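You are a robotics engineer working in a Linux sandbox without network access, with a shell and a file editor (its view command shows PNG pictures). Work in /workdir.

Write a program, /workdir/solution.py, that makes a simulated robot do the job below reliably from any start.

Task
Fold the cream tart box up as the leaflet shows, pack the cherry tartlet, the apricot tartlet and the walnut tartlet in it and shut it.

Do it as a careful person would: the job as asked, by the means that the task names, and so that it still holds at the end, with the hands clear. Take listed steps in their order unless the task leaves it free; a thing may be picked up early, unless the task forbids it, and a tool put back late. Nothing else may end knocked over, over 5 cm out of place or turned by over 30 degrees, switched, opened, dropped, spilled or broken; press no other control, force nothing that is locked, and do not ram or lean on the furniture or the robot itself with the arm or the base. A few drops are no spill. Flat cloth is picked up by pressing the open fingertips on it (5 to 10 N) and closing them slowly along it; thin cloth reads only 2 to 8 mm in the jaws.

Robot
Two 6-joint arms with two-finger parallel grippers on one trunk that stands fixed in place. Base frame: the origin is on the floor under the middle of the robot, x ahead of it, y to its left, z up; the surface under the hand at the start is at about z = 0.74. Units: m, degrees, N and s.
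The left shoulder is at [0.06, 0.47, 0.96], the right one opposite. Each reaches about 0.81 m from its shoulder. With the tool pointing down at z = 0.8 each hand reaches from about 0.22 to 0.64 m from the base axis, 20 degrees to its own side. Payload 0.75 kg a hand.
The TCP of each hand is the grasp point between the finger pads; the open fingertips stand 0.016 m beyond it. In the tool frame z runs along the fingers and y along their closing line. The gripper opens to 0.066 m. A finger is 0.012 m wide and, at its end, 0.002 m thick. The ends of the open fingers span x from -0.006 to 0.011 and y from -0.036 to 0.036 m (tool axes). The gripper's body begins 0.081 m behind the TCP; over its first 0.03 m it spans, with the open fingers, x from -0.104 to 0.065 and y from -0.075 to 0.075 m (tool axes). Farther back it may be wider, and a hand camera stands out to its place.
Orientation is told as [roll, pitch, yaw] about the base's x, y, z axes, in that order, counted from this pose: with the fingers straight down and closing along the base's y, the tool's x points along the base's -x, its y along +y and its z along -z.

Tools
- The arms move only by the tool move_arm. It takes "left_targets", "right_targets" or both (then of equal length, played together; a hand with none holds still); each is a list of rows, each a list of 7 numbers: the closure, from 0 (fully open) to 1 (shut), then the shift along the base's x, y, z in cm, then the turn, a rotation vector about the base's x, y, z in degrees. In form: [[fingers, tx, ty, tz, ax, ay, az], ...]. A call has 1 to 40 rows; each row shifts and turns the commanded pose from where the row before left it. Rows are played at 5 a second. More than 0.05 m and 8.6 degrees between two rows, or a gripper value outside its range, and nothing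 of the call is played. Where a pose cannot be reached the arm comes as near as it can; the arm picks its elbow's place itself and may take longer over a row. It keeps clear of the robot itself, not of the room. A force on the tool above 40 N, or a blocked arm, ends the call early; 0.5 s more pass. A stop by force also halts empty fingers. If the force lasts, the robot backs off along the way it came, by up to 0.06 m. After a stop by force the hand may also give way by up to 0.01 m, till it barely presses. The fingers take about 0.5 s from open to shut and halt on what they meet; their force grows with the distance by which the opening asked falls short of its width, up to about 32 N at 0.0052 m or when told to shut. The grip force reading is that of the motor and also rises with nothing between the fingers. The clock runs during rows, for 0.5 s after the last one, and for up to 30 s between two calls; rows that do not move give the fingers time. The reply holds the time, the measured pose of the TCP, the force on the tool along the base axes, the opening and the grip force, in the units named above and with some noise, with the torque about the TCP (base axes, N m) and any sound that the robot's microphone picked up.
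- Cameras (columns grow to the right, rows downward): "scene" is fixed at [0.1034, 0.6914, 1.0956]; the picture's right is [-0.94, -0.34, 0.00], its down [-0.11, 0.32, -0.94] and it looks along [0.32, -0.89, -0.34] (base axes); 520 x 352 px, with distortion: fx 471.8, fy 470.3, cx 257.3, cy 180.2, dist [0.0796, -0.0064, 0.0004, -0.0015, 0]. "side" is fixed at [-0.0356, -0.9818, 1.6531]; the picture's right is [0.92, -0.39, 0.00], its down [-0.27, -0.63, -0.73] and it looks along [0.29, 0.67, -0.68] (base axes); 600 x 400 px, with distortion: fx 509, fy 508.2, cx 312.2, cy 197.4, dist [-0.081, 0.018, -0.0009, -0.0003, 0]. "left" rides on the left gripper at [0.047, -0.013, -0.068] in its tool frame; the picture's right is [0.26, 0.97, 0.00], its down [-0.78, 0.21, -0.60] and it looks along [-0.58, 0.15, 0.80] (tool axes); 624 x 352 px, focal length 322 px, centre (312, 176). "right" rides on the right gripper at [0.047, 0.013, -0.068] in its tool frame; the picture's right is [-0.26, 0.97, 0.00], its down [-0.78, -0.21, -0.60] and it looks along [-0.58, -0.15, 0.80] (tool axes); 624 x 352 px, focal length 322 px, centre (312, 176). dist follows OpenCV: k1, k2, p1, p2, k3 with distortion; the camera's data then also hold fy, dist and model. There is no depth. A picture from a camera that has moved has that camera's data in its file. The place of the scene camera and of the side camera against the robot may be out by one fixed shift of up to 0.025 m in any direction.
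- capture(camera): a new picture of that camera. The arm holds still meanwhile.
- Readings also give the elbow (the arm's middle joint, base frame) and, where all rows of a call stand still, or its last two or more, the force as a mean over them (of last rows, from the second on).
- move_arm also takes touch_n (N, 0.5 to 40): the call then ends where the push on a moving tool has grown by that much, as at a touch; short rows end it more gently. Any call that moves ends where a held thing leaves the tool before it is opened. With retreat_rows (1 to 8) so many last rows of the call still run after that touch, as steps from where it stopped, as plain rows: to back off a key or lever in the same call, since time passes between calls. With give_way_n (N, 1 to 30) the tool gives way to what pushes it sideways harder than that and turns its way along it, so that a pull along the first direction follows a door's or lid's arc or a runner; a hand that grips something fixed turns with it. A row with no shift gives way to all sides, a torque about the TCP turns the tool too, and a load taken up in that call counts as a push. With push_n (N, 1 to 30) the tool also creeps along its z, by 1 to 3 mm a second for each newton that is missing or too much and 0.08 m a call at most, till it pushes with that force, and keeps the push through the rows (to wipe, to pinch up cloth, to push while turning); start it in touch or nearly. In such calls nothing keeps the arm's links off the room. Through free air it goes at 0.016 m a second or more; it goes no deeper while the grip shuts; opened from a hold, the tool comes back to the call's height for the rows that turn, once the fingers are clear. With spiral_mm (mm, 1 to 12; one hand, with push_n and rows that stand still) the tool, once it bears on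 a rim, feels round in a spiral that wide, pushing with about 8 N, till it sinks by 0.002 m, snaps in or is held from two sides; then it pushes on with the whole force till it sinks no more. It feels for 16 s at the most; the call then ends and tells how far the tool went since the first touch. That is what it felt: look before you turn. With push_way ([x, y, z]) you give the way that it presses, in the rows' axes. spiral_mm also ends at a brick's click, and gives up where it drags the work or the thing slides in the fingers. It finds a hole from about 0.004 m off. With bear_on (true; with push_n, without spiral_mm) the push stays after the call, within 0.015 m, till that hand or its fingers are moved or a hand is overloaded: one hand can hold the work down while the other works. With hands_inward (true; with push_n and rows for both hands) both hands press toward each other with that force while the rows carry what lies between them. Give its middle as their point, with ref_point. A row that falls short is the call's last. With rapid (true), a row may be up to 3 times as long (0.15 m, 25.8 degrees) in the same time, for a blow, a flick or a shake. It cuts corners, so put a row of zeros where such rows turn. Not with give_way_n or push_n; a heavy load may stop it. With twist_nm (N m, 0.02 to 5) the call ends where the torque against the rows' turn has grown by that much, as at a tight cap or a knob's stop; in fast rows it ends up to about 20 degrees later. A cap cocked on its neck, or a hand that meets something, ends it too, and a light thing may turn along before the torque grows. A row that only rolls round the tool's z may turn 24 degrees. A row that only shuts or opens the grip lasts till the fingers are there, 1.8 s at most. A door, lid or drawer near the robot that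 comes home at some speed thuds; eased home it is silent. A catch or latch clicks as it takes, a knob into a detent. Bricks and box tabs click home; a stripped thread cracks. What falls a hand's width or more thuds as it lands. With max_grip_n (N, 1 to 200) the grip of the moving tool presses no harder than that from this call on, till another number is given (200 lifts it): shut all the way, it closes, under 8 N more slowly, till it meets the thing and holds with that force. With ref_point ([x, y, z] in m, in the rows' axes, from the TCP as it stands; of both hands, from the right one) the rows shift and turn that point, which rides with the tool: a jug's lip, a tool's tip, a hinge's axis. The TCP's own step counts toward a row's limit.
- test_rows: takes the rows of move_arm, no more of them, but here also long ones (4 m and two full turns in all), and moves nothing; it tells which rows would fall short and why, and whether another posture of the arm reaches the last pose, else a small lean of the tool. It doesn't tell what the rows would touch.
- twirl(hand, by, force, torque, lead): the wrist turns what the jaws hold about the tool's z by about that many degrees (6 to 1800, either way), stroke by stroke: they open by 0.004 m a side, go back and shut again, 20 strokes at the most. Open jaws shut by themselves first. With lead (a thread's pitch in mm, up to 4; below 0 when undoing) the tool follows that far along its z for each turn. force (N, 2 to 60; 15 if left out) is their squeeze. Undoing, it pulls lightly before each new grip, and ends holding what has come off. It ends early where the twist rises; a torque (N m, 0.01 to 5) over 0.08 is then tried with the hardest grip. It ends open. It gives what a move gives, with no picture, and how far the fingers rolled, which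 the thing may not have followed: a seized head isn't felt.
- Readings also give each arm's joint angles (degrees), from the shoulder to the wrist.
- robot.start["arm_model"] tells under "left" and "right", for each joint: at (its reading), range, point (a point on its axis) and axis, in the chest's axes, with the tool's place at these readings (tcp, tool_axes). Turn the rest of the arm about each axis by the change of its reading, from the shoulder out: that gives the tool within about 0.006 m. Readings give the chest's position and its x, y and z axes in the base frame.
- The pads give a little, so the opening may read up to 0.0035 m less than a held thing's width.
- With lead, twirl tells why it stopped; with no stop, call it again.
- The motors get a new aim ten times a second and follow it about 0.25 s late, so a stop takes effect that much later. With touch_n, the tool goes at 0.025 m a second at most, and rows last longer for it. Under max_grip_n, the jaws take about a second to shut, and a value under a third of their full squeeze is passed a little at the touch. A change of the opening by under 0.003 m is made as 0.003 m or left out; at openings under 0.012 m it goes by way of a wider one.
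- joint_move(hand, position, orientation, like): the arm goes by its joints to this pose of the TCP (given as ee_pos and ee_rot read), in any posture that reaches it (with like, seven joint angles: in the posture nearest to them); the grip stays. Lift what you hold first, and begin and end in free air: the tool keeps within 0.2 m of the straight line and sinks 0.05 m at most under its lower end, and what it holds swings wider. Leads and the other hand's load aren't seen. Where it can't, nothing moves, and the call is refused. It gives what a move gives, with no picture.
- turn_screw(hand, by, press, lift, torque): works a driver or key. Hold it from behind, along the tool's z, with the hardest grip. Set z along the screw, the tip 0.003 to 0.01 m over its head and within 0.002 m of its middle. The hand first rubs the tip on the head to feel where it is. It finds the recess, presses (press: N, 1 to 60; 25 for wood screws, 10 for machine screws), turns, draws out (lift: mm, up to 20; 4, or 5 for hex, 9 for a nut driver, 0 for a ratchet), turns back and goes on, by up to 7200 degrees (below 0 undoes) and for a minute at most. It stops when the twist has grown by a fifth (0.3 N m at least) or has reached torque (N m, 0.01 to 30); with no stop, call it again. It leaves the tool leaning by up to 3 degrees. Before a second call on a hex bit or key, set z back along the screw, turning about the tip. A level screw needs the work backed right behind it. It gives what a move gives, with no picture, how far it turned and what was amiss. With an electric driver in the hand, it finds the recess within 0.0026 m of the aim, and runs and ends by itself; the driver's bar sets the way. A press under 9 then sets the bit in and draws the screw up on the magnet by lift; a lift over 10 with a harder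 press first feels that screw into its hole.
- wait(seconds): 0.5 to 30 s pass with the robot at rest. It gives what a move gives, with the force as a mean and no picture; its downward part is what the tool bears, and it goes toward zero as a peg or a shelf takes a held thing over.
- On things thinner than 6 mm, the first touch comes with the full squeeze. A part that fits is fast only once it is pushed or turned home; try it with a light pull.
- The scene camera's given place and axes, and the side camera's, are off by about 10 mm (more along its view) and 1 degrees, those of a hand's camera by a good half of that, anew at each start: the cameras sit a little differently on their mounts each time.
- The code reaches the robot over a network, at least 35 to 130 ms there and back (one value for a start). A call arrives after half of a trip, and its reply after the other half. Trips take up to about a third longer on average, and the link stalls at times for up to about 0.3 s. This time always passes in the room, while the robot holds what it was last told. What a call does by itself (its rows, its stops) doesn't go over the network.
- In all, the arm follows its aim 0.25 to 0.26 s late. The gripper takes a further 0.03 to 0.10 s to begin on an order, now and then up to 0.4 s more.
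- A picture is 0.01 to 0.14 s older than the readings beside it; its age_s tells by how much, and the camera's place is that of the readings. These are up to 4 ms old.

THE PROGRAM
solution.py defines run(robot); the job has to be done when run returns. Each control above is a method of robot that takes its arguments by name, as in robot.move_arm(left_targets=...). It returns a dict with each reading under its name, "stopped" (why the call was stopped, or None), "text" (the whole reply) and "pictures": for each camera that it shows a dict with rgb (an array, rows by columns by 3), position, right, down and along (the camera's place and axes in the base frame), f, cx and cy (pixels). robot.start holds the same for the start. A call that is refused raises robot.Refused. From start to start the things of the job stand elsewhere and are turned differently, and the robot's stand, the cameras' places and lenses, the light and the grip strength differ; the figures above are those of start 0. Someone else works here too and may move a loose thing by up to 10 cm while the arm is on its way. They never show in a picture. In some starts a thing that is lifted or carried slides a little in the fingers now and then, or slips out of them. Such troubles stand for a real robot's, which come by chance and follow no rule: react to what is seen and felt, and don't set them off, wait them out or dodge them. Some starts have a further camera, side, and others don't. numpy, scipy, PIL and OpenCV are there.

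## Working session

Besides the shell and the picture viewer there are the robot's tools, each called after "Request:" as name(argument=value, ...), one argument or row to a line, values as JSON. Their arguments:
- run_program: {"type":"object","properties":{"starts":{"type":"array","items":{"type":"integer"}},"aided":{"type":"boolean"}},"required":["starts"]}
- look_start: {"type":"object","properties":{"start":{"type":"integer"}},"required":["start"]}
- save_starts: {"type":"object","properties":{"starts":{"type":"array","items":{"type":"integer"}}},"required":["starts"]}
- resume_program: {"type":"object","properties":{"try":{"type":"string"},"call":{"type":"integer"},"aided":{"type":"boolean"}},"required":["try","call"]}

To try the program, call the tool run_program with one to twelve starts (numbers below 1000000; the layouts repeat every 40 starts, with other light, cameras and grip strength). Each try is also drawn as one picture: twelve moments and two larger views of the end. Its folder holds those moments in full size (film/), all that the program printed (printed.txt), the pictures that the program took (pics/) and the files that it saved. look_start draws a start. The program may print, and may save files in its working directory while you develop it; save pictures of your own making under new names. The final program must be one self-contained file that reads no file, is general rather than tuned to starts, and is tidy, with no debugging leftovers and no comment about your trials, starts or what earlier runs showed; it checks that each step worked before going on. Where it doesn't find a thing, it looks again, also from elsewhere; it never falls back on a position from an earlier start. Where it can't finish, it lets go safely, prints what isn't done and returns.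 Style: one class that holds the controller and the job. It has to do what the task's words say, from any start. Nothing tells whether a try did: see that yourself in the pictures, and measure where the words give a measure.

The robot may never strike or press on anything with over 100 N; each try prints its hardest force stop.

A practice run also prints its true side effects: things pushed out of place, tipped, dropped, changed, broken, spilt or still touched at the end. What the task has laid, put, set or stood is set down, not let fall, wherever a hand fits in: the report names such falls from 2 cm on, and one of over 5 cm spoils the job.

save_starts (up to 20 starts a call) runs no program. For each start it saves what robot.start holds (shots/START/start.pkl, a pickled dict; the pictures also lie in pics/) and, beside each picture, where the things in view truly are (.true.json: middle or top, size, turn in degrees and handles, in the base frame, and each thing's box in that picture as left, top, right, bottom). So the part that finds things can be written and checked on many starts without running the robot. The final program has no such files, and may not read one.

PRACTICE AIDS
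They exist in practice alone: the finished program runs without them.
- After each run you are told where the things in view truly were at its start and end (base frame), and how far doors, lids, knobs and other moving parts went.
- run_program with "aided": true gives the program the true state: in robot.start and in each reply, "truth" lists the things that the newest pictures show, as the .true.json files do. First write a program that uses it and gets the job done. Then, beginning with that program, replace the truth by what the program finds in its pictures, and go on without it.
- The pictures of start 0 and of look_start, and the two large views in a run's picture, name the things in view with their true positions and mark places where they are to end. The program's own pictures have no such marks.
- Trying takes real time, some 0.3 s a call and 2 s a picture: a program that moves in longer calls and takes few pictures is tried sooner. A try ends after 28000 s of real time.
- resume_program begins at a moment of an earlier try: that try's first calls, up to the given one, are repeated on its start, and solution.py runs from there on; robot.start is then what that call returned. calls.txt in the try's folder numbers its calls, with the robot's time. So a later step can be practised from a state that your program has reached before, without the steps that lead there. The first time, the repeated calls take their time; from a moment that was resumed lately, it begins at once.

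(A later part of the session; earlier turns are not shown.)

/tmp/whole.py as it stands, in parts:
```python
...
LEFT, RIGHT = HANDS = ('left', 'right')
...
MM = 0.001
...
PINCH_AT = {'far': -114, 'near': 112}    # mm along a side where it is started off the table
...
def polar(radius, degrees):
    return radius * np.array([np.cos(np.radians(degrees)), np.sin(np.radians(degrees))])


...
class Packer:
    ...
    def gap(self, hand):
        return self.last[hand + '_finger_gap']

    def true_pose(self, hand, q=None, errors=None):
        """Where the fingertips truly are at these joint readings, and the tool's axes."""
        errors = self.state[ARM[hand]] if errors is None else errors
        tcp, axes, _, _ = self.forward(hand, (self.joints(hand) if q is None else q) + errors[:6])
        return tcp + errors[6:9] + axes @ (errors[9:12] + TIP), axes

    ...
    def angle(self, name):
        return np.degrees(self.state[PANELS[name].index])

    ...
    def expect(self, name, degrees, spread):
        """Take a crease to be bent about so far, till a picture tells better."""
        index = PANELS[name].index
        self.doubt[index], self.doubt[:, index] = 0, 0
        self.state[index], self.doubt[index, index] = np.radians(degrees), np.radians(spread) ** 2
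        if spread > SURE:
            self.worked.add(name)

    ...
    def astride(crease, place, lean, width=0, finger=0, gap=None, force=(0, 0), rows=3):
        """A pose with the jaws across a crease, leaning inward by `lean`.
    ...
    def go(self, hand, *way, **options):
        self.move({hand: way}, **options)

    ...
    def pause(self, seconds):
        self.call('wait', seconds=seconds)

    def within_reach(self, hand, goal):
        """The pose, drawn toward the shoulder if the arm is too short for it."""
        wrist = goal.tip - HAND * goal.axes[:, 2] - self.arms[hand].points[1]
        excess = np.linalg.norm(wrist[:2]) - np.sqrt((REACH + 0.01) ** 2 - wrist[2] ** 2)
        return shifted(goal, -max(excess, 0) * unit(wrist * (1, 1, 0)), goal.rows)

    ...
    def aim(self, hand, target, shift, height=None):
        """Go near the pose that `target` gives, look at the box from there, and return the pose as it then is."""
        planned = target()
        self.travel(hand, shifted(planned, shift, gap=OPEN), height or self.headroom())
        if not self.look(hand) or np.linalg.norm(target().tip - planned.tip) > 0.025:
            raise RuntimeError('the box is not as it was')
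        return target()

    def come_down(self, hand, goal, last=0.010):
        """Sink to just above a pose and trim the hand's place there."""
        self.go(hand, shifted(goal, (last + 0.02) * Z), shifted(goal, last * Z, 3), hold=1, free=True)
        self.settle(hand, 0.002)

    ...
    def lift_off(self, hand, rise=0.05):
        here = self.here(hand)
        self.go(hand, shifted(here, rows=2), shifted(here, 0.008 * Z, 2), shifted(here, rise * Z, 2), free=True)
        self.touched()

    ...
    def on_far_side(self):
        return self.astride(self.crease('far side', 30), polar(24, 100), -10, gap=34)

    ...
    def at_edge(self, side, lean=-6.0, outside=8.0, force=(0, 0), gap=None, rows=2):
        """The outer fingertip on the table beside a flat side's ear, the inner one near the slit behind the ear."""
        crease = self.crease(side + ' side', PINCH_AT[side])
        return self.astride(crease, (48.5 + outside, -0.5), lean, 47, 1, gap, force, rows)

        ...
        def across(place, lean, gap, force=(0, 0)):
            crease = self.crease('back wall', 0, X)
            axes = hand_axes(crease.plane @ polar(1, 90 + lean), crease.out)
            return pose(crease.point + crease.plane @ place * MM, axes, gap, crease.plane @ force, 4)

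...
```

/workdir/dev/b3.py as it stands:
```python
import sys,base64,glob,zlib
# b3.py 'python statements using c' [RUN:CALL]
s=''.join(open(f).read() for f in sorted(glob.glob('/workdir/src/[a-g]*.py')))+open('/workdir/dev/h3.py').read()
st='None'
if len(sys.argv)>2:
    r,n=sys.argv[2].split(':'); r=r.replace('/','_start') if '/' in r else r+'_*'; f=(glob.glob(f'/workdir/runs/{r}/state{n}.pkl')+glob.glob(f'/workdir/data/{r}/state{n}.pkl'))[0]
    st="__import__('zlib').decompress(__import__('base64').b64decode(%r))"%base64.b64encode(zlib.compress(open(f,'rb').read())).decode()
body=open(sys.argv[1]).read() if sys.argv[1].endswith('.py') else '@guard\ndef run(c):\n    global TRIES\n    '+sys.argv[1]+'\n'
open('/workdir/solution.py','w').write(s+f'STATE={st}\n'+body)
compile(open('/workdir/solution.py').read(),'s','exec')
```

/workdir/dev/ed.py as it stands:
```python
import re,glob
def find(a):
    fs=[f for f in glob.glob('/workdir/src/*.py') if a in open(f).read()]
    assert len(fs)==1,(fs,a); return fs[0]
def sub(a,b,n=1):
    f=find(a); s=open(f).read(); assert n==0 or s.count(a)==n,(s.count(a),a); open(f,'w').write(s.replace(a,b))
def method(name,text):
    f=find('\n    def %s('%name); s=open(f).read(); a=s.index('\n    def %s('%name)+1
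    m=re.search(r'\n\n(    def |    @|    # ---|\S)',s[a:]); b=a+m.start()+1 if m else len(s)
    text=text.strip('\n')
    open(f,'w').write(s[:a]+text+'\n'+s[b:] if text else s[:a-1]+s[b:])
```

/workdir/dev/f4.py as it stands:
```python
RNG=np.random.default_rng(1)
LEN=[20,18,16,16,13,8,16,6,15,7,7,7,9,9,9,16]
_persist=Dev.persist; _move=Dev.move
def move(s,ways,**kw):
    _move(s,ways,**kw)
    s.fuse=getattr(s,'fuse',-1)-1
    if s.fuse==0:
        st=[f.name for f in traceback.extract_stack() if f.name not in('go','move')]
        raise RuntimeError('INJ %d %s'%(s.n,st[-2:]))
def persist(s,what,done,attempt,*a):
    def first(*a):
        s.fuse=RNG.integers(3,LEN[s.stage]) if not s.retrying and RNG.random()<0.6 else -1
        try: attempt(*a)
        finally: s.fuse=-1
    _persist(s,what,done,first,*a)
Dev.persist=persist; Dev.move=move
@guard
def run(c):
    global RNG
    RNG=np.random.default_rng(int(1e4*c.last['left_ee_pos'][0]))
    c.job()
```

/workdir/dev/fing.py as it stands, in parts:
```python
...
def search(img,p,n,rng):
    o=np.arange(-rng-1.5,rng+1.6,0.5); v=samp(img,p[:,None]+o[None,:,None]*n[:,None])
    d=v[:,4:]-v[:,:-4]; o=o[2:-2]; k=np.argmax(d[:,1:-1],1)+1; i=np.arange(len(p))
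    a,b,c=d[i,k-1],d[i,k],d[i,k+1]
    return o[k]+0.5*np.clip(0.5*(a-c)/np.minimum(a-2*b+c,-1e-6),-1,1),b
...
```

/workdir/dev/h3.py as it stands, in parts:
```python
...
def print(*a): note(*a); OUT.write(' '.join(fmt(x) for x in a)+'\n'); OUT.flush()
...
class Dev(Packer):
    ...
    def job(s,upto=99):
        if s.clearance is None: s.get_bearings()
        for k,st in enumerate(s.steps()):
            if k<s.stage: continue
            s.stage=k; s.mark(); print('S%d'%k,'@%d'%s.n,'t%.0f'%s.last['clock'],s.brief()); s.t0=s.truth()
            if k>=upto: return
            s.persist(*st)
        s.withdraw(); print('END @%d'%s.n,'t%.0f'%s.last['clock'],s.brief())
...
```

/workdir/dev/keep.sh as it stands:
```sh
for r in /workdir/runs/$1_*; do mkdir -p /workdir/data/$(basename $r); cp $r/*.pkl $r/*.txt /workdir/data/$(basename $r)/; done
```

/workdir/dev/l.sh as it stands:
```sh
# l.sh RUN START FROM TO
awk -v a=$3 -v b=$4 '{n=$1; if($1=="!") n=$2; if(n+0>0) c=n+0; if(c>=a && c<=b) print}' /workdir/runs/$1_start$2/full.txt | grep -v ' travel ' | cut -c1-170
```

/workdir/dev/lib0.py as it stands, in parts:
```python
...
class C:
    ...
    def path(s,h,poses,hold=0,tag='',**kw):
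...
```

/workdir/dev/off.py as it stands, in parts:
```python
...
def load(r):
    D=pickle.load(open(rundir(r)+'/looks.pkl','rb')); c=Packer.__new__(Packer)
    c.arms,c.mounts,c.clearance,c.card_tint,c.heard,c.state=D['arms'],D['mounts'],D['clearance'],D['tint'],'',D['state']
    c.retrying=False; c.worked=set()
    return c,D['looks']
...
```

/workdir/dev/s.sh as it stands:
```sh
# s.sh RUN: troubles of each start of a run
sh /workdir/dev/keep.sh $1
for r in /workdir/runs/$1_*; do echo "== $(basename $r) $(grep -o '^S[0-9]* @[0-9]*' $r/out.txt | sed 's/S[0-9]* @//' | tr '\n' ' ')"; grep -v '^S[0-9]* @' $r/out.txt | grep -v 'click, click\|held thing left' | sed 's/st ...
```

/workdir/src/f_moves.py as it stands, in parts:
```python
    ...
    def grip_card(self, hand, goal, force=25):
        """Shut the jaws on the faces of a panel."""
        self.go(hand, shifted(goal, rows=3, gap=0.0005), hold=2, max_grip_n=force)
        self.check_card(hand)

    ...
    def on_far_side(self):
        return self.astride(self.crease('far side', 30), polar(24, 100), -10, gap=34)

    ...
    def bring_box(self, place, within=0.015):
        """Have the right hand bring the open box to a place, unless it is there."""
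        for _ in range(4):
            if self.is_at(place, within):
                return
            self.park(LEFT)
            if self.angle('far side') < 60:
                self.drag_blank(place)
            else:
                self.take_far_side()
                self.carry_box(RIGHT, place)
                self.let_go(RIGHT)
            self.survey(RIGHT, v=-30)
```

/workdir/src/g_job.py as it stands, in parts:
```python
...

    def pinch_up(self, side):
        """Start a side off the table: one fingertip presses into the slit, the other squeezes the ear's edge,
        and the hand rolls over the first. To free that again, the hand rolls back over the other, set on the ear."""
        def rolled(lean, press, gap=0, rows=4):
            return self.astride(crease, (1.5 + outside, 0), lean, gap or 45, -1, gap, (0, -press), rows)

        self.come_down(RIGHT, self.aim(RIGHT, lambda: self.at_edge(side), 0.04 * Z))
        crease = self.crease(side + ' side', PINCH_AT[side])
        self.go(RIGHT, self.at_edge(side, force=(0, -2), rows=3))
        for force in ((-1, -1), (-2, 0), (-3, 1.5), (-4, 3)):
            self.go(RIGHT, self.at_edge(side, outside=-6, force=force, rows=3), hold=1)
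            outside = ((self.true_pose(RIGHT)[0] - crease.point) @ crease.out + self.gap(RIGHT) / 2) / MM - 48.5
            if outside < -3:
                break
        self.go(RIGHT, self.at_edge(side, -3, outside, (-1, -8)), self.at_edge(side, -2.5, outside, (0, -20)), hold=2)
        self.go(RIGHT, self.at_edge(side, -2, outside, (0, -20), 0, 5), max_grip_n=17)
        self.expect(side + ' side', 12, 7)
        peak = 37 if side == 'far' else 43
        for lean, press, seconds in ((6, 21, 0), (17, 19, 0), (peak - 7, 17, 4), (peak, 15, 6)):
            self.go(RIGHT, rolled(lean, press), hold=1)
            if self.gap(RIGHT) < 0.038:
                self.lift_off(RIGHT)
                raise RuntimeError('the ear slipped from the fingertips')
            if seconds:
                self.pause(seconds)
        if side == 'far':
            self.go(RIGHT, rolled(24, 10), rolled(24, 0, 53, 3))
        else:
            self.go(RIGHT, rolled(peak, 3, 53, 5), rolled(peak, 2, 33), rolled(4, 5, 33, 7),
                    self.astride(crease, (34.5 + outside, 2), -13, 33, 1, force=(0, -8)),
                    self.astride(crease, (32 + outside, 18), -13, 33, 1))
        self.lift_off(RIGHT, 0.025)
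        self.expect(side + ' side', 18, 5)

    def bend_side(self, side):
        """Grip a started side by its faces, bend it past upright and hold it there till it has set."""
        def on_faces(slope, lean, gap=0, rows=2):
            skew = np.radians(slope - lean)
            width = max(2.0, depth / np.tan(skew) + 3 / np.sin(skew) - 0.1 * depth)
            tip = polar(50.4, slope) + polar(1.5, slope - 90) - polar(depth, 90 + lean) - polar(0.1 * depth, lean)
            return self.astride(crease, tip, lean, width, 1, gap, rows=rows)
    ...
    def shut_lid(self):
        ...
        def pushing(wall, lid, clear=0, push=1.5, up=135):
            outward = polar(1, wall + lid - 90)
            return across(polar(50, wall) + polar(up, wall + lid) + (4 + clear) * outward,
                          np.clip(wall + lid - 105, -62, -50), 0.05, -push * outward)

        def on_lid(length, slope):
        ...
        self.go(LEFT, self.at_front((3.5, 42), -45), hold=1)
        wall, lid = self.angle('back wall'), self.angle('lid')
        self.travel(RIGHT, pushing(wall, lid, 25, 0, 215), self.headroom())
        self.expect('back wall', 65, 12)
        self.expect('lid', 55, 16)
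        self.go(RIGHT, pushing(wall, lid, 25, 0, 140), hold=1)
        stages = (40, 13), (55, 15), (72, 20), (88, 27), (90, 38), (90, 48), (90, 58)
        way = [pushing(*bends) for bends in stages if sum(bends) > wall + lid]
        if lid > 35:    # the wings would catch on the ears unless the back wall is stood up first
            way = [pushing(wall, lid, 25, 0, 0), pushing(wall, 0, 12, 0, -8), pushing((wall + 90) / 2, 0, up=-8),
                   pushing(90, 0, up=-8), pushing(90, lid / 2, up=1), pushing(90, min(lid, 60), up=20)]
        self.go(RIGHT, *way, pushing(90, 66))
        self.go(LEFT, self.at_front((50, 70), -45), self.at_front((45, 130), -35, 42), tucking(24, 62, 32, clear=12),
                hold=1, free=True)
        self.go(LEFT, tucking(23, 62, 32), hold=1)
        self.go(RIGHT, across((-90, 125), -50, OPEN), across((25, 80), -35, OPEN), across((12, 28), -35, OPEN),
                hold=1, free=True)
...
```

View /workdir/v/a.png

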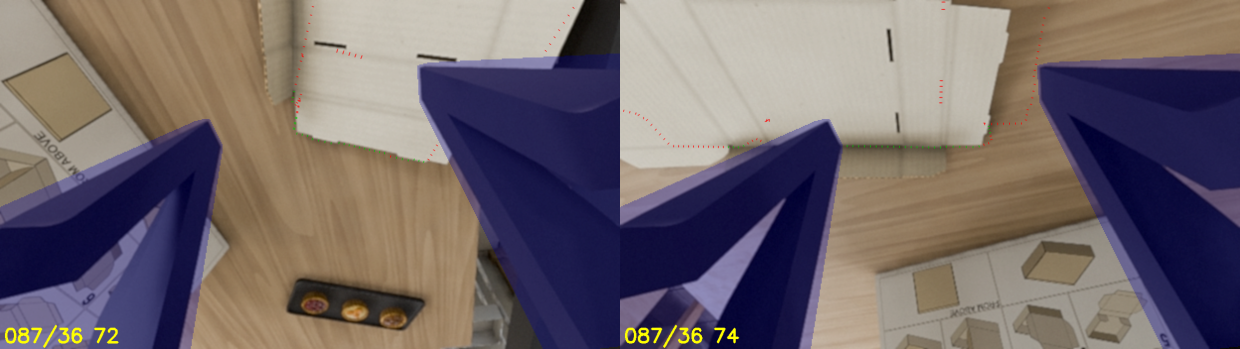

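```bash
cd /workdir && PYTHONPATH=dev python3 - <<'E'
from ed import *
method('pinch_up','''
    def pinch_up(self, side):
        """Start a side off the table: one fingertip presses into the slit, the other squeezes the ear's edge,
        and the hand rolls over the first. To free that again, the hand rolls back over the other, set on the ear."""
        def rolled(lean, press, gap=0, rows=4):
            return self.astride(crease, (1.5 + outside, 0), lean, gap or 45, -1, gap, (0, -press), rows)

        def freeing(lean):
            if side == 'far':
                return rolled(min(lean, 24), 10), rolled(min(lean, 24), 0, 53, 3)
            return (rolled(lean, 3, 53, 5), rolled(lean, 2, 33), rolled(4, 5, 33, 7),
                    self.astride(crease, (34.5 + outside, 2), -13, 33, 1, force=(0, -8)),
                    self.astride(crease, (32 + outside, 18), -13, 33, 1))

        self.come_down(RIGHT, self.aim(RIGHT, lambda: self.at_edge(side), 0.04 * Z))
        crease = self.crease(side + ' side', PINCH_AT[side])
        self.go(RIGHT, self.at_edge(side, force=(0, -2), rows=3))
        for force in ((-1, -1), (-2, 0), (-3, 1.5), (-4, 3)):
            self.go(RIGHT, self.at_edge(side, outside=-6, force=force, rows=3), hold=1)
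            outside = ((self.true_pose(RIGHT)[0] - crease.point) @ crease.out + self.gap(RIGHT) / 2) / MM - 48.5
            if outside < -3:
                break
        lean, peak = -2, 37 if side == 'far' else 43
        try:
            self.go(RIGHT, self.at_edge(side, -3, outside, (-1, -8)), self.at_edge(side, -2.5, outside, (0, -20)),
                    hold=2)
            self.go(RIGHT, self.at_edge(side, lean, outside, (0, -20), 0, 5), max_grip_n=17)
            self.expect(side + ' side', 12, 7)
            for lean, press, seconds in ((6, 21, 0), (17, 19, 0), (peak - 7, 17, 4), (peak, 15, 6)):
                self.go(RIGHT, rolled(lean, press), hold=1)
                if self.gap(RIGHT) < 0.038:
                    raise RuntimeError('the ear slipped from the fingertips')
                if seconds:
                    self.pause(seconds)
        finally:
            if self.gap(RIGHT) > 0.038:
                self.go(RIGHT, *freeing(lean))
            self.lift_off(RIGHT, 0.025)
        self.expect(side + ' side', 18, 5)
''')
sub("polar(24, 100), -10, gap=34)","polar(24, 100), -10, gap=60)")
sub("rows=3, gap=0.0005), hold=2, max_grip_n=force)","rows=3, gap=0.0005), hold=3, max_grip_n=force)")
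sub('''            if self.angle('far side') < 60:
''','''            hold = self.on_far_side()
            if self.angle('far side') < 60 or np.any(self.within_reach(RIGHT, hold).tip != hold.tip):
''')
E
python3 dev/b3.py dev/f4.py
```

```text
(no output)
```

Request:
run_program(
  starts=[33,35,36,37,39],
  aided=true,
)

```text
start 33: the program ran to its end; ended at 1232 s after 476 calls; force stops 0; side effects: none; picture: runs/088_start33/film.png
truly, at the start (base frame, m): cream tart box middle [0.332, -0.11, 0.741], turned -169.0 degrees; cherry tartlet middle [0.449, 0.132, 0.754], turned 57.0 degrees; cream tart box inside top [0.332, -0.111, 0.743], turned -169.0 degrees; apricot tartlet middle [0.382, 0.179, 0.754], turned 97.0 degrees; walnut tartlet middle [0.315, 0.227, 0.754], turned 137.0 degrees; cream tart box front wall middle [0.31, 0.005, 0.741], turned to -0.0 degrees (shut 90.0, open 0.0); cream tart box left side middle [0.452, -0.087, 0.741], turned to 0.0 degrees (shut 90.0, open 0.0); black baking tray middle [0.382, 0.179, 0.746], turned 57.0 degrees; cream tart box back wall middle [0.353, -0.224, 0.741], turned to -0.0 degrees (shut 90.0, open 0.0); cream tart box right side middle [0.211, -0.133, 0.741], turned to 0.0 degrees (shut 90.0, open 0.0); cream tart box wall top middle [0.305, 0.033, 0.741], turned to -0.0 degrees (shut 90.0, open 0.0); cream tart box left front ear middle [0.43, 0.028, 0.741], turned to -0.0 degrees (shut 90.0, open 0.0); cream tart box inner wall middle [0.3, 0.06, 0.741], turned to 0.0 degrees (shut 90.0, open 0.0); cream tart box right front ear middle [0.19, -0.017, 0.741], turned to -0.0 degrees (shut 90.0, open 0.0); cream tart box left back ear middle [0.474, -0.201, 0.741],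 turned to 0.0 degrees (shut 90.0, open 0.0); cream tart box right back ear middle [0.233, -0.247, 0.741], turned to 0.0 degrees (shut 90.0, open 0.0)
truly, at the end (base frame, m): cream tart box middle [0.334, -0.055, 0.741], turned 178.0 degrees; cherry tartlet middle [0.329, -0.015, 0.752], turned 37.0 degrees; cream tart box inside top [0.334, -0.056, 0.743], turned 178.0 degrees; apricot tartlet middle [0.291, -0.073, 0.752], turned 123.0 degrees; walnut tartlet middle [0.366, -0.072, 0.752], turned 171.0 degrees; cream tart box back wall middle [0.331, -0.147, 0.767], turned to 88.8 degrees (shut 90.0, open 0.0); cream tart box right back ear middle [0.261, -0.139, 0.767], turned to 91.3 degrees (shut 90.0, open 0.0); cream tart box left back ear middle [0.4, -0.145, 0.767], turned to 91.3 degrees (shut 90.0, open 0.0); black baking tray middle [0.382, 0.179, 0.746], turned 57.0 degrees; cream tart box lid middle [0.334, -0.061, 0.788], turned to 93.4 degrees (shut 90.0, open 0.0); cream tart box wall top middle [0.337, 0.034, 0.792], turned to 82.5 degrees (shut 90.0, open 0.0); cream tart box right lid wing middle [0.24, -0.055, 0.769], turned to 87.9 degrees (shut 90.0, open 0.0); cream tart box right side middle [0.236, -0.051, 0.767], turned to 89.6 degrees (shut 90.0, open 0.0); cream tart box right front ear middle [0.269, 0.036, 0.767], turned to 89.6 degrees (shut 90.0, open 0.0); cream tart box front wall middle [0.338, 0.037, 0.767], turned to 89.5 degrees (shut 90.0, open 0.0); cream tart box left lid wing middle [0.428, -0.062, 0.769], turned to 87.9 degrees (shut 90.0, open 0.0)
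truly, parts that move: cream tart box front wall turns from 90 (shut) to 0 (open) degrees: -0 at the start, -0.4 to 90.2 on the way, 89.5 at the end; cream tart box left side turns from 90 (shut) to 0 (open) degrees: 0 at the start, 0 to 135.4 on the way, 89.6 at the end; cream tart box back wall turns from 90 (shut) to 0 (open) degrees: -0 at the start, -1.7 to 90.5 on the way, 88.8 at the end; cream tart box right side turns from 90 (shut) to 0 (open) degrees: 0 at the start, 0 to 135.2 on the way, 89.6 at the end; cream tart box wall top turns from 90 (shut) to 0 (open) degrees: -0 at the start, -0.1 to 97.8 on the way, 82.5 at the end; cream tart box left front ear turns from 90 (shut) to 0 (open) degrees: -0 at the start, -1.5 to 146.7 on the way, 89.6 at the end; cream tart box inner wall turns from 90 (shut) to 0 (open) degrees: 0 at the start, 0 to 109.1 on the way, 96.6 at the end; cream tart box right front ear turns from 90 (shut) to 0 (open) degrees: -0 at the start, -1.3 to 146 on the way, 89.6 at the end

start 35: the program ran to its end; ended at 1232 s after 462 calls; force stops 0; side effects: none; picture: runs/088_start35/film.png
truly, at the start (base frame, m): cream tart box middle [0.395, -0.072, 0.741], turned -170.0 degrees; cherry tartlet middle [0.499, 0.35, 0.754], turned 172.0 degrees; cream tart box inside top [0.395, -0.073, 0.743], turned -170.0 degrees; apricot tartlet middle [0.484, 0.27, 0.754], turned -148.0 degrees; walnut tartlet middle [0.468, 0.189, 0.754], turned -108.0 degrees; cream tart box right side middle [0.274, -0.093, 0.741], turned to 0.0 degrees (shut 90.0, open 0.0); cream tart box front wall middle [0.375, 0.043, 0.741], turned to -0.0 degrees (shut 90.0, open 0.0); cream tart box right front ear middle [0.254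, 0.023, 0.741], turned to -0.0 degrees (shut 90.0, open 0.0); cream tart box back wall middle [0.415, -0.187, 0.741], turned to -0.0 degrees (shut 90.0, open 0.0); cream tart box wall top middle [0.37, 0.071, 0.741], turned to -0.0 degrees (shut 90.0, open 0.0); cream tart box right back ear middle [0.295, -0.207, 0.741], turned to 0.0 degrees (shut 90.0, open 0.0); cream tart box left side middle [0.516, -0.05, 0.741], turned to 0.0 degrees (shut 90.0, open 0.0); cream tart box inner wall middle [0.365, 0.099, 0.741], turned to 0.0 degrees (shut 90.0, open 0.0); cream tart box left front ear middle [0.496, 0.065, 0.741], turned to -0.0 degrees (shut 90.0, open 0.0); cream tart box left back ear middle [0.536, -0.165, 0.741], turned to 0.0 degrees (shut 90.0, open 0.0); cream tart box lid middle [0.435, -0.296, 0.741], turned to 0.0 degrees (shut 90.0, open 0.0)
truly, at the end (base frame, m): cream tart box middle [0.344, -0.054, 0.741], turned 180.0 degrees; cherry tartlet middle [0.34, -0.018, 0.752], turned -159.0 degrees; cream tart box inside top [0.344, -0.056, 0.743], turned 180.0 degrees; apricot tartlet middle [0.302, -0.076, 0.752], turned -124.0 degrees; walnut tartlet middle [0.379, -0.068, 0.752], turned -133.0 degrees; cream tart box back wall middle [0.343, -0.147, 0.767], turned to 87.8 degrees (shut 90.0, open 0.0); cream tart box right back ear middle [0.273, -0.142, 0.767], turned to 90.0 degrees (shut 90.0, open 0.0); cream tart box left back ear middle [0.413, -0.143, 0.767], turned to 90.0 degrees (shut 90.0, open 0.0); cream tart box lid middle [0.344, -0.061, 0.788], turned to 94.4 degrees (shut 90.0, open 0.0); black baking tray middle [0.484, 0.27, 0.746], turned 172.0 degrees; cream tart box right lid wing middle [0.25, -0.058, 0.769], turned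 to 87.9 degrees (shut 90.0, open 0.0); cream tart box wall top middle [0.344, 0.034, 0.792], turned to 82.6 degrees (shut 90.0, open 0.0); cream tart box right side middle [0.246, -0.054, 0.767], turned to 89.6 degrees (shut 90.0, open 0.0); cream tart box front wall middle [0.344, 0.037, 0.767], turned to 89.5 degrees (shut 90.0, open 0.0); cream tart box right front ear middle [0.276, 0.034, 0.767], turned to 89.6 degrees (shut 90.0, open 0.0); cream tart box left lid wing middle [0.437, -0.06, 0.769], turned to 88.0 degrees (shut 90.0, open 0.0)
truly, parts that move: cream tart box right side turns from 90 (shut) to 0 (open) degrees: 0 at the start, 0 to 134.9 on the way, 89.6 at the end; cream tart box front wall turns from 90 (shut) to 0 (open) degrees: -0 at the start, -2.6 to 90.6 on the way, 89.5 at the end; cream tart box right front ear turns from 90 (shut) to 0 (open) degrees: -0 at the start, -2.7 to 146.6 on the way, 89.6 at the end; cream tart box back wall turns from 90 (shut) to 0 (open) degrees: -0 at the start, -0.4 to 90.5 on the way, 87.8 at the end; cream tart box wall top turns from 90 (shut) to 0 (open) degrees: -0 at the start, -0.2 to 97.3 on the way, 82.6 at the end; cream tart box right back ear turns from 90 (shut) to 0 (open) degrees: 0 at the start, -0.9 to 147.1 on the way, 90 at the end; cream tart box left side turns from 90 (shut) to 0 (open) degrees: 0 at the start, 0 to 135.6 on the way, 89.6 at the end; cream tart box inner wall turns from 90 (shut) to 0 (open) degrees: 0 at the start, 0 to 109.3 on the way, 96.5 at the end

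start 36: the program ran to its end; ended at 1440 s after 548 calls; force stops 4, the hardest at 57 N; side effects: none; picture: runs/088_start36/film.png
truly, at the start (base frame, m): cream tart box middle [0.399, -0.137, 0.741], turned 170.0 degrees; cherry tartlet middle [0.532, 0.149, 0.754], turned 61.0 degrees; cream tart box inside top [0.399, -0.138, 0.743], turned 170.0 degrees; apricot tartlet middle [0.462, 0.192, 0.754], turned 101.0 degrees; walnut tartlet middle [0.392, 0.235, 0.754], turned 141.0 degrees; black baking tray middle [0.462, 0.192, 0.746], turned 61.0 degrees; cream tart box right side middle [0.279, -0.116, 0.741], turned to 0.0 degrees (shut 90.0, open 0.0); cream tart box right back ear middle [0.259, -0.23, 0.741], turned to 0.0 degrees (shut 90.0, open 0.0); cream tart box back wall middle [0.379, -0.252, 0.741], turned to -0.0 degrees (shut 90.0, open 0.0); cream tart box right front ear middle [0.299, 0.0, 0.741], turned to -0.0 degrees (shut 90.0, open 0.0); cream tart box inner wall middle [0.429, 0.034, 0.741], turned to 0.0 degrees (shut 90.0, open 0.0); cream tart box front wall middle [0.42, -0.022, 0.741], turned to -0.0 degrees (shut 90.0, open 0.0); cream tart box wall top middle [0.425, 0.006, 0.741], turned to -0.0 degrees (shut 90.0, open 0.0); cream tart box left side middle [0.52, -0.158, 0.741], turned to 0.0 degrees (shut 90.0, open 0.0); cream tart box left back ear middle [0.5, -0.272, 0.741], turned to 0.0 degrees (shut 90.0, open 0.0); cream tart box right lid wing middle [0.249, -0.345, 0.741], turned to 0.0 degrees (shut 90.0, open 0.0)
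truly, at the end (base frame, m): cream tart box middle [0.341, -0.06, 0.741], turned 180.0 degrees; cherry tartlet middle [0.337, -0.018, 0.752], turned 35.0 degrees; cream tart box inside top [0.341, -0.062, 0.743], turned 180.0 degrees; apricot tartlet middle [0.302, -0.082, 0.752], turned 68.0 degrees; walnut tartlet middle [0.378, -0.073, 0.752], turned 174.0 degrees; cream tart box lid flap middle [0.341, -0.2, 0.96], turned to 62.9 degrees (shut 90.0, open 0.0); cream tart box lid middle [0.341, -0.202, 0.862], turned to 35.1 degrees (shut 90.0, open 0.0); cream tart box right lid wing middle [0.246, -0.183, 0.869], turned to 85.8 degrees (shut 90.0, open 0.0); cream tart box left lid wing middle [0.435, -0.184, 0.869], turned to 87.6 degrees (shut 90.0, open 0.0); cream tart box back wall middle [0.341, -0.169, 0.759], turned to 45.0 degrees (shut 90.0, open 0.0); cream tart box right back ear middle [0.271, -0.15, 0.767], turned to 86.5 degrees (shut 90.0, open 0.0); cream tart box left back ear middle [0.411, -0.15, 0.767], turned to 87.5 degrees (shut 90.0, open 0.0); black baking tray middle [0.462, 0.192, 0.746], turned 61.0 degrees; cream tart box right side middle [0.243, -0.06, 0.767], turned to 88.8 degrees (shut 90.0, open 0.0); cream tart box wall top middle [0.341, 0.028, 0.792], turned to 82.9 degrees (shut 90.0, open 0.0); cream tart box front wall middle [0.341, 0.032, 0.767], turned to 89.5 degrees (shut 90.0, open 0.0)
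truly, parts that move: cream tart box right side turns from 90 (shut) to 0 (open) degrees: 0 at the start, 0 to 134.8 on the way, 88.8 at the end; cream tart box right back ear turns from 90 (shut) to 0 (open) degrees: 0 at the start, -0.8 to 146.5 on the way, 86.5 at the end; cream tart box back wall turns from 90 (shut) to 0 (open) degrees: -0 at the start, -0.5 to 90.5 on the way, 45 at the end; cream tart box right front ear turns from 90 (shut) to 0 (open) degrees: -0 at the start, -4.2 to 146.4 on the way, 89.6 at the end; cream tart box inner wall turns from 90 (shut) to 0 (open) degrees: 0 at the start, -0.2 to 109.1 on the way, 96.3 at the end; cream tart box front wall turns from 90 (shut) to 0 (open) degrees: -0 at the start, -4.3 to 90 on the way, 89.5 at the end; cream tart box wall top turns from 90 (shut) to 0 (open) degrees: -0 at the start, -0.1 to 97.8 on the way, 82.9 at the end; cream tart box left side turns from 90 (shut) to 0 (open) degrees: 0 at the start, 0 to 135 on the way, 88.8 at the end

start 37: the program ran to its end; ended at 1177 s after 458 calls; force stops 0; side effects: none; picture: runs/088_start37/film.png
truly, at the start (base frame, m): cream tart box middle [0.343, -0.172, 0.741], turned 171.0 degrees; cherry tartlet middle [0.382, 0.297, 0.754], turned -177.0 degrees; cream tart box inside top [0.343, -0.174, 0.743], turned 171.0 degrees; apricot tartlet middle [0.382, 0.215, 0.754], turned -137.0 degrees; walnut tartlet middle [0.382, 0.133, 0.754], turned -97.0 degrees; cream tart box front wall middle [0.363, -0.057, 0.741], turned to -0.0 degrees (shut 90.0, open 0.0); black baking tray middle [0.382, 0.215, 0.746], turned -177.0 degrees; cream tart box wall top middle [0.367, -0.029, 0.741], turned to -0.0 degrees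 (shut 90.0, open 0.0); cream tart box inner wall middle [0.372, -0.002, 0.741], turned to 0.0 degrees (shut 90.0, open 0.0); cream tart box right front ear middle [0.242, -0.036, 0.741], turned to -0.0 degrees (shut 90.0, open 0.0); cream tart box right side middle [0.222, -0.152, 0.741], turned to 0.0 degrees (shut 90.0, open 0.0); cream tart box left front ear middle [0.484, -0.077, 0.741], turned to -0.0 degrees (shut 90.0, open 0.0); cream tart box left side middle [0.464, -0.192, 0.741], turned to 0.0 degrees (shut 90.0, open 0.0); cream tart box back wall middle [0.324, -0.287, 0.741], turned to -0.0 degrees (shut 90.0, open 0.0); cream tart box right back ear middle [0.204, -0.267, 0.741], turned to 0.0 degrees (shut 90.0, open 0.0); cream tart box left back ear middle [0.445, -0.307, 0.741], turned to 0.0 degrees (shut 90.0, open 0.0)
truly, at the end (base frame, m): cream tart box middle [0.345, -0.061, 0.741], turned -179.0 degrees; cherry tartlet middle [0.341, -0.024, 0.752], turned -148.0 degrees; cream tart box inside top [0.345, -0.063, 0.743], turned -179.0 degrees; apricot tartlet middle [0.303, -0.08, 0.752], turned -113.0 degrees; walnut tartlet middle [0.382, -0.075, 0.752], turned -67.0 degrees; cream tart box right back ear middle [0.277, -0.151, 0.767], turned to 89.8 degrees (shut 90.0, open 0.0); cream tart box back wall middle [0.347, -0.154, 0.767], turned to 87.7 degrees (shut 90.0, open 0.0); black baking tray middle [0.382, 0.215, 0.746], turned -177.0 degrees; cream tart box left back ear middle [0.416, -0.148, 0.767], turned to 89.8 degrees (shut 90.0, open 0.0); cream tart box lid middle [0.345, -0.068, 0.788], turned to 94.5 degrees (shut 90.0, open 0.0); cream tart box right lid wing middle [0.251, -0.067, 0.769], turned to 87.9 degrees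 (shut 90.0, open 0.0); cream tart box right side middle [0.247, -0.063, 0.767], turned to 89.6 degrees (shut 90.0, open 0.0); cream tart box wall top middle [0.343, 0.027, 0.792], turned to 83.7 degrees (shut 90.0, open 0.0); cream tart box front wall middle [0.343, 0.031, 0.767], turned to 89.5 degrees (shut 90.0, open 0.0); cream tart box left lid wing middle [0.439, -0.064, 0.769], turned to 87.9 degrees (shut 90.0, open 0.0); cream tart box right front ear middle [0.275, 0.026, 0.767], turned to 89.6 degrees (shut 90.0, open 0.0)
truly, parts that move: cream tart box front wall turns from 90 (shut) to 0 (open) degrees: -0 at the start, -2.8 to 91 on the way, 89.5 at the end; cream tart box wall top turns from 90 (shut) to 0 (open) degrees: -0 at the start, -0.1 to 97.2 on the way, 83.7 at the end; cream tart box inner wall turns from 90 (shut) to 0 (open) degrees: 0 at the start, 0 to 107.4 on the way, 95.5 at the end; cream tart box right front ear turns from 90 (shut) to 0 (open) degrees: -0 at the start, -2.8 to 147.1 on the way, 89.6 at the end; cream tart box right side turns from 90 (shut) to 0 (open) degrees: 0 at the start, 0 to 135.5 on the way, 89.6 at the end; cream tart box left front ear turns from 90 (shut) to 0 (open) degrees: -0 at the start, -2 to 146 on the way, 89.6 at the end; cream tart box left side turns from 90 (shut) to 0 (open) degrees: 0 at the start, 0 to 135.9 on the way, 89.6 at the end; cream tart box back wall turns from 90 (shut) to 0 (open) degrees: -0 at the start, -1.1 to 90.5 on the way, 87.7 at the end

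start 39: the program ran to its end; ended at 1122 s after 464 calls; force stops 0; side effects: none; picture: runs/088_start39/film.png
truly, at the start (base frame, m): cream tart box middle [0.352, -0.115, 0.741], turned 166.0 degrees; cherry tartlet middle [0.428, 0.165, 0.754], turned -90.0 degrees; cream tart box inside top [0.352, -0.117, 0.743], turned 166.0 degrees; apricot tartlet middle [0.51, 0.161, 0.754], turned -50.0 degrees; walnut tartlet middle [0.592, 0.156, 0.754], turned -10.0 degrees; cream tart box back wall middle [0.324, -0.228, 0.741], turned to -0.0 degrees (shut 90.0, open 0.0); cream tart box right side middle [0.233, -0.085, 0.741], turned to 0.0 degrees (shut 90.0, open 0.0); cream tart box right back ear middle [0.205, -0.198, 0.741], turned to 0.0 degrees (shut 90.0, open 0.0); cream tart box right front ear middle [0.262, 0.029, 0.741], turned to -0.0 degrees (shut 90.0, open 0.0); cream tart box left side middle [0.471, -0.145, 0.741], turned to 0.0 degrees (shut 90.0, open 0.0); cream tart box left back ear middle [0.443, -0.257, 0.741], turned to 0.0 degrees (shut 90.0, open 0.0); cream tart box front wall middle [0.38, -0.002, 0.741], turned to -0.0 degrees (shut 90.0, open 0.0); cream tart box inner wall middle [0.394, 0.053, 0.741], turned to -0.0 degrees (shut 90.0, open 0.0); cream tart box lid middle [0.297, -0.337, 0.741], turned to 0.0 degrees (shut 90.0, open 0.0); cream tart box wall top middle [0.387, 0.026, 0.741], turned to -0.0 degrees (shut 90.0, open 0.0); cream tart box right lid wing middle [0.187, -0.313, 0.741], turned to 0.0 degrees (shut 90.0, open 0.0)
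truly, at the end (base frame, m): cream tart box middle [0.339, -0.038, 0.741], turned -178.0 degrees; cherry tartlet middle [0.377, -0.053, 0.752], turned -58.0 degrees; cream tart box inside top [0.339, -0.04, 0.743], turned -178.0 degrees; apricot tartlet middle [0.298, -0.061, 0.752], turned -80.0 degrees; walnut tartlet middle [0.336, -0.002, 0.752], turned -40.0 degrees; cream tart box right back ear middle [0.273, -0.129, 0.767], turned to 89.9 degrees (shut 90.0, open 0.0); cream tart box back wall middle [0.342, -0.131, 0.767], turned to 87.7 degrees (shut 90.0, open 0.0); cream tart box left back ear middle [0.412, -0.124, 0.767], turned to 89.8 degrees (shut 90.0, open 0.0); cream tart box wall top middle [0.335, 0.05, 0.792], turned to 83.5 degrees (shut 90.0, open 0.0); cream tart box lid middle [0.339, -0.045, 0.788], turned to 94.4 degrees (shut 90.0, open 0.0); cream tart box front wall middle [0.335, 0.053, 0.767], turned to 89.5 degrees (shut 90.0, open 0.0); cream tart box right front ear middle [0.267, 0.047, 0.767], turned to 89.6 degrees (shut 90.0, open 0.0); cream tart box inner wall middle [0.335, 0.046, 0.768], turned to 95.6 degrees (shut 90.0, open 0.0); cream tart box right lid wing middle [0.245, -0.046, 0.769], turned to 87.9 degrees (shut 90.0, open 0.0); cream tart box lid flap middle [0.336, 0.042, 0.764], turned to 85.3 degrees (shut 90.0, open 0.0); cream tart box right side middle [0.241, -0.042, 0.767], turned to 89.6 degrees (shut 90.0, open 0.0)
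truly, parts that move: cream tart box back wall turns from 90 (shut) to 0 (open) degrees: -0 at the start, -0.6 to 90.5 on the way, 87.7 at the end; cream tart box right side turns from 90 (shut) to 0 (open) degrees: 0 at the start, 0 to 134.7 on the way, 89.6 at the end; cream tart box right back ear turns from 90 (shut) to 0 (open) degrees: 0 at the start, -0.7 to 147.1 on the way, 89.9 at the end; cream tart box right front ear turns from 90 (shut) to 0 (open) degrees: -0 at the start, -2.9 to 147.1 on the way, 89.6 at the end; cream tart box left side turns from 90 (shut) to 0 (open) degrees: 0 at the start, 0 to 135.5 on the way, 89.6 at the end; cream tart box left back ear turns from 90 (shut) to 0 (open) degrees: 0 at the start, -2 to 146.8 on the way, 89.8 at the end; cream tart box front wall turns from 90 (shut) to 0 (open) degrees: -0 at the start, -2.3 to 90.5 on the way, 89.5 at the end; cream tart box inner wall turns from 90 (shut) to 0 (open) degrees: -0 at the start, -0 to 109.1 on the way, 95.6 at the end
```

```bash
cd /workdir && sh dev/s.sh 088 150
```

```text
== 088_start33 17 57 94 134 158 193 216 246 262 286 316 333 362 377 414 434 
> raise the far side: INJ 40 ['pinch_up', 'lift_off'].
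> raise the near side: INJ 76 ['aim', 'travel'].
> turn the far ears in: INJ 103 ['fold_ears', 'roll_in'].
> raise the front wall: INJ 168 ['first', 'start_front_wall'].
> crease the wall top: INJ 197 ['crease_wall_top', 'travel'].
> lock the tabs: INJ 250 ['come_down', 'settle'].
> fold the far wing in: INJ 291 ['fold_on_lid', 'roll_in'].
> fold the near wing in: INJ 324 ['roll_in', 'let_go'].
> fold the flap in: INJ 337 ['hold_down', 'come_down'].
> pack tartlet 2: INJ 386 ['carry_tartlet', 'travel'].
> shut the lid: INJ 440 ['first', 'shut_lid'].
END @476 t1232  LID=93
== 088_start35 19 55 83 107 147 196 219 270 277 316 345 355 367 397 416 435 
9 LOOK r BAD 27/45 [-31.2 2.5 4.5] ns+28~3
> raise the far side: INJ 24 ['drag_blank', 'lift_off'].
> turn the near ears in: INJ 124 ['fold_ears', 'roll_in'].
> raise the front wall: INJ 157 ['first', 'start_front_wall'].
171 LOOK l BAD 26/76 [-2.5 -0.1 0] fs-9~1
> raise the front wall: the box is not as it was.
> crease the wall top: INJ 200 ['crease_wall_top', 'travel'].
> roll the inner wall over: INJ 225 ['roll_front_wall', 'hold_down'].
> raise the lid: INJ 287 ['first', 'raise_lid'].
> fold the far wing in: INJ 321 ['fold_on_lid', 'roll_in'].
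> pack tartlet 1: INJ 373 ['first', 'pack_tartlet'].
END @462 t1232  LID=94
== 088_start36 17 58 110 151 192 219 244 282 293 315 325 355 372 412 452 468 
> raise the far side: INJ 25 ['aim', 'travel'].
> raise the near side: INJ 68 ['fold_side', 'pinch_up'].
> turn the far ears in: INJ 120 ['roll_in', 'grip_card'].
> turn the near ears in: INJ 169 ['fold_ears', 'roll_in'].
> raise the front wall: INJ 196 ['start_front_wall', 'take_far_side'].
> crease the wall top: INJ 225 ['first', 'crease_wall_top'].
> lock the tabs: INJ 288 ['first', 'press_tabs'].
> fold the near wing in: INJ 329 ['roll_in', 'grip_card'].
> fold the flap in: INJ 363 ['roll_in', 'let_go'].
> pack tartlet 1: INJ 383 ['come_down', 'settle'].
> pack tartlet 2: INJ 421 ['carry_tartlet', 'travel'].
> shut the lid: INJ 479 ['first', 'shut_lid'].
  ! 493  11 (right hand): the force on the tool passed its limit at 40 N (the readin  
> shut the lid:  11 (right hand): the force on the tool passed its limit at 40 N (the readings are from after the stop); the commanded pose is now the
  ! 508  11 (right hand): the force on the tool passed its limit at 43 N (the readin  
> shut the lid:  11 (right hand): the force on the tool passed its limit at 43 N (the readings are from after the stop); the commanded pose is now the
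  ! 523  11 (right hand): the force on the tool passed its limit at 48 N (the readin  
> shut the lid:  11 (right hand): the force on the tool passed its limit at 48 N (the readings are from after the stop); the commanded pose is now the
  ! 538  10 (right hand): the force on the tool passed its limit at 57 N (the readin  
> shut the lid:  10 (right hand): the force on the tool passed its limit at 57 N (the readings are from after the stop); the commanded pose is now the
GAVE UP 548 could not shut the lid [341 -60 0] err[-2 -2 0] BW=45 LID=35
== 088_start37 17 57 84 125 161 193 205 243 261 294 309 339 351 390 405 420 
> raise the far side: INJ 25 ['aim', 'travel'].
> turn the far ears in: INJ 94 ['roll_in', 'grip_card'].
> turn the near ears in: INJ 129 ['hold_down', 'come_down'].
> raise the front wall: INJ 168 ['aim', 'travel'].
> lock the tabs: INJ 249 ['come_down', 'settle'].
> raise the lid: INJ 265 ['take_front_wall', 'grip_card'].
> fold the far wing in: INJ 302 ['roll_in', 'let_go'].
> fold the near wing in: INJ 314 ['come_down', 'settle'].
> pack tartlet 1: INJ 361 ['set_down', 'come_down'].
> shut the lid: INJ 424 ['first', 'shut_lid'].
END @458 t1177  LID=95
== 088_start39 17 75 103 127 151 180 196 245 261 299 315 334 348 375 403 422 
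> raise the far side: INJ 34 ['fold_side', 'pinch_up'].
> raise the front wall: INJ 157 ['start_front_wall', 'carry_box'].
> crease the wall top: INJ 189 ['first', 'crease_wall_top'].
> roll the inner wall over: INJ 204 ['first', 'roll_front_wall'].
> lock the tabs: INJ 249 ['come_down', 'settle'].
> raise the lid: INJ 270 ['first', 'raise_lid'].
> fold the far wing in: INJ 306 ['fold_on_lid', 'roll_in'].
> fold the flap in: INJ 339 ['fold_on_lid', 'roll_in'].
> pack tartlet 1: INJ 353 ['pack_tartlet', 'come_down'].
> pack tartlet 2: INJ 380 ['pack_tartlet', 'come_down'].
> shut the lid: INJ 428 ['first', 'shut_lid'].
END @464 t1122  LID=94
```

```bash
cd /workdir && sh dev/l.sh 088 36 476 495 | cut -c1-140; grep -h "^S12\|^S11\|^S10" runs/08[018]_*/out.txt | grep -o "LID=[0-9]*\(([-+0-9]*)\)\?" | sort | uniq -c | tr '\n' ' '; python3 - <<'E'
import pickle,glob,sys,numpy as np
sys.path.insert(0,'/workdir')
import re
out=[]
for r in sorted(glob.glob('/workdir/runs/08[018]_*')):
    m=re.search(r'^S15 @(\d+)',open(r+'/out.txt').read(),re.M)
    if not m: continue
    f=glob.glob(r+'/state%s.pkl'%m[1])+glob.glob(r.replace('runs','data')+'/state%s.pkl'%m[1])
    if f:
        s=pickle.load(open(f[0],'rb'))['state']; out.append(np.degrees(s[[6,7,8]]).round().astype(int).tolist())
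print(out)
E
```

```text
476 shut_lid l [-1 76 123] e [-1 0 0] F [-4 5 -1] g 42.1 | [4 3 0]   
477 shut_lid l [-1 73 108] e [-1 0 0] F [0 1 2] g 42.4 | [4 3 0]  LID=66 
478 shut_lid r [1 -102 30] e [1 1 1] F [-1 -2 3] g 65.9 | [4 3 0]  BW=90 fbe=90 nbe=90 
479 shut_lid r [3 -95 31] e [3 1 1] F [-3 -3 2] g 65.9 | [4 3 0]   
While trying to shut the lid: INJ 479 ['first', 'shut_lid'].
480 withdraw l [0 92 165] e [1 0 1] F [0 0 -3] g 58.3 | [4 16 0]  BW=70 LID=40 fbe=88 nbe=88 
481 withdraw r [2 -125 80] e [-1 -1 -1] F [3 3 -2] g 65.9 | [4 22 0]  BW=48 LID=37 
485 LOOK r  119/123 [-3.3 -1.1 -0.5] WT-2~2 ffe-3~3 nfe-2~3
488 LOOK l  38/49 [-3.9 -2.1 -0.4] WT-2~2 ffe-3~3 nfe-2~3
489 shut_lid l [1 102 44] e [1 -2 0] F [-2 3 3] g 0.0 | [4 2 0]   
490 shut_lid l [0 95 43] e [0 0 -1] F [-4 3 2] g 0.0 | [4 2 0]   
492 shut_lid r [-1 -163 175] e [-1 0 -2] F [1 0 1] g 50.0 | [4 2 0]   
  ! 493 stopped in row 11 (right hand): the force on the tool passed its limit at 40 N (the readin  
494 shut_lid r [2 -135 25] e [0 0 0] F [1 1 2] g 50.0 | [4 2 0]   
While trying to shut the lid: stopped in row 11 (right hand): the force on the tool passed its limit at 40 N (the readings are from after th
495 withdraw l [-1 130 84] e [-1 0 -3] F [3 -3 -3] g 15.9 | [4 -5 0]   
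      3 LID=10       6 LID=11      11 LID=12       1 LID=12(+4)       7 LID=13       2 LID=14       1 LID=15       1 LID=15(-3)       1 LID=17       3 LID=8       2 LID=9 [[25, 11, 61], [27, 10, 61], [25, 12, 62], [25, 11, 62], [26, 11, 63], [26, 10, 62], [27, 9, 62], [27, 9, 63], [26, 11, 62], [26, 10, 62], [25, 10, 63], [25, 10, 62], [23, 12, 63], [26, 10, 62], [22, 14, 62], [28, 8, 62], [26, 11, 62], [24, 12, 62], [22, 13, 62], [25, 11, 64], [23, 13, 63], [35, 12, 54]]
```

```bash
cd /workdir && PYTHONPATH=dev python3 - <<'E'
from ed import *
sub('''            outward = polar(1, wall + lid - 90)
            return across(polar(50, wall) + polar(up, wall + lid) + (4 + clear) * outward,
                          np.clip(wall + lid - 105, -62, -50), 0.05, -push * outward)
''','''            outward, lean = polar(1, wall + lid - 90), np.clip(wall + lid - 105, -62, -50) if up > 0 else -38
            return across(polar(50, wall) + polar(up, wall + lid) + (4 + clear) * outward, lean, 0.05, -push * outward)
''')
sub("if lid > 35:","if lid > 30:")
E
cat > dev/f5.py <<'E'
_move=Dev.move
def move(s,ways,**kw):
    _move(s,ways,**kw)
    if s.n==479: raise RuntimeError('INJ')
Dev.move=move
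@guard
def run(c):
    c.job()
E
python3 dev/b3.py dev/f5.py 088/36:468
```

```text
(no output)
```

Request:
resume_program(
  try="088_start36",
  call=468,
  aided=true,
)

```text
start 36: the program ran to its end; ended at 1314 s after 45 calls; force stops 0; side effects: none; picture: runs/089_start36/film.png
truly, at the start (base frame, m): cream tart box middle [0.399, -0.137, 0.741], turned 170.0 degrees; cherry tartlet middle [0.532, 0.149, 0.754], turned 61.0 degrees; cream tart box inside top [0.399, -0.138, 0.743], turned 170.0 degrees; apricot tartlet middle [0.462, 0.192, 0.754], turned 101.0 degrees; walnut tartlet middle [0.392, 0.235, 0.754], turned 141.0 degrees; black baking tray middle [0.462, 0.192, 0.746], turned 61.0 degrees; cream tart box right side middle [0.279, -0.116, 0.741], turned to 0.0 degrees (shut 90.0, open 0.0); cream tart box right back ear middle [0.259, -0.23, 0.741], turned to 0.0 degrees (shut 90.0, open 0.0); cream tart box back wall middle [0.379, -0.252, 0.741], turned to -0.0 degrees (shut 90.0, open 0.0); cream tart box right front ear middle [0.299, 0.0, 0.741], turned to -0.0 degrees (shut 90.0, open 0.0); cream tart box inner wall middle [0.429, 0.034, 0.741], turned to 0.0 degrees (shut 90.0, open 0.0); cream tart box front wall middle [0.42, -0.022, 0.741], turned to -0.0 degrees (shut 90.0, open 0.0); cream tart box wall top middle [0.425, 0.006, 0.741], turned to -0.0 degrees (shut 90.0, open 0.0); cream tart box left side middle [0.52, -0.158, 0.741], turned to 0.0 degrees (shut 90.0, open 0.0); cream tart box left back ear middle [0.5, -0.272, 0.741], turned to 0.0 degrees (shut 90.0, open 0.0); cream tart box right lid wing middle [0.249, -0.345, 0.741], turned to 0.0 degrees (shut 90.0, open 0.0)
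truly, at the end (base frame, m): cream tart box middle [0.341, -0.032, 0.741], turned 180.0 degrees; cherry tartlet middle [0.337, 0.007, 0.752], turned 35.0 degrees; cream tart box inside top [0.341, -0.034, 0.743], turned 180.0 degrees; apricot tartlet middle [0.302, -0.053, 0.752], turned 68.0 degrees; walnut tartlet middle [0.379, -0.046, 0.752], turned 173.0 degrees; cream tart box back wall middle [0.341, -0.125, 0.767], turned to 87.6 degrees (shut 90.0, open 0.0); cream tart box right back ear middle [0.272, -0.12, 0.767], turned to 89.7 degrees (shut 90.0, open 0.0); cream tart box left back ear middle [0.411, -0.12, 0.767], turned to 89.7 degrees (shut 90.0, open 0.0); cream tart box wall top middle [0.342, 0.057, 0.792], turned to 82.9 degrees (shut 90.0, open 0.0); black baking tray middle [0.462, 0.192, 0.746], turned 61.0 degrees; cream tart box lid middle [0.341, -0.039, 0.788], turned to 94.5 degrees (shut 90.0, open 0.0); cream tart box front wall middle [0.342, 0.06, 0.767], turned to 89.5 degrees (shut 90.0, open 0.0); cream tart box right front ear middle [0.273, 0.057, 0.767], turned to 89.6 degrees (shut 90.0, open 0.0); cream tart box inner wall middle [0.342, 0.053, 0.768], turned to 96.2 degrees (shut 90.0, open 0.0); cream tart box lid flap middle [0.341, 0.048, 0.764], turned to 85.2 degrees (shut 90.0, open 0.0); cream tart box left front ear middle [0.41, 0.056, 0.767], turned to 89.6 degrees (shut 90.0, open 0.0)
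truly, parts that move: cream tart box right side turns from 90 (shut) to 0 (open) degrees: 0 at the start, 0 to 134.8 on the way, 89.6 at the end; cream tart box right back ear turns from 90 (shut) to 0 (open) degrees: 0 at the start, -0.8 to 146.5 on the way, 89.7 at the end; cream tart box back wall turns from 90 (shut) to 0 (open) degrees: -0 at the start, -0.5 to 90.5 on the way, 87.6 at the end; cream tart box right front ear turns from 90 (shut) to 0 (open) degrees: -0 at the start, -4.2 to 146.4 on the way, 89.6 at the end; cream tart box inner wall turns from 90 (shut) to 0 (open) degrees: 0 at the start, -0.2 to 109.1 on the way, 96.2 at the end; cream tart box front wall turns from 90 (shut) to 0 (open) degrees: -0 at the start, -4.3 to 90 on the way, 89.5 at the end; cream tart box wall top turns from 90 (shut) to 0 (open) degrees: -0 at the start, -0.1 to 97.8 on the way, 82.9 at the end; cream tart box left side turns from 90 (shut) to 0 (open) degrees: 0 at the start, 0 to 135 on the way, 89.6 at the end
```

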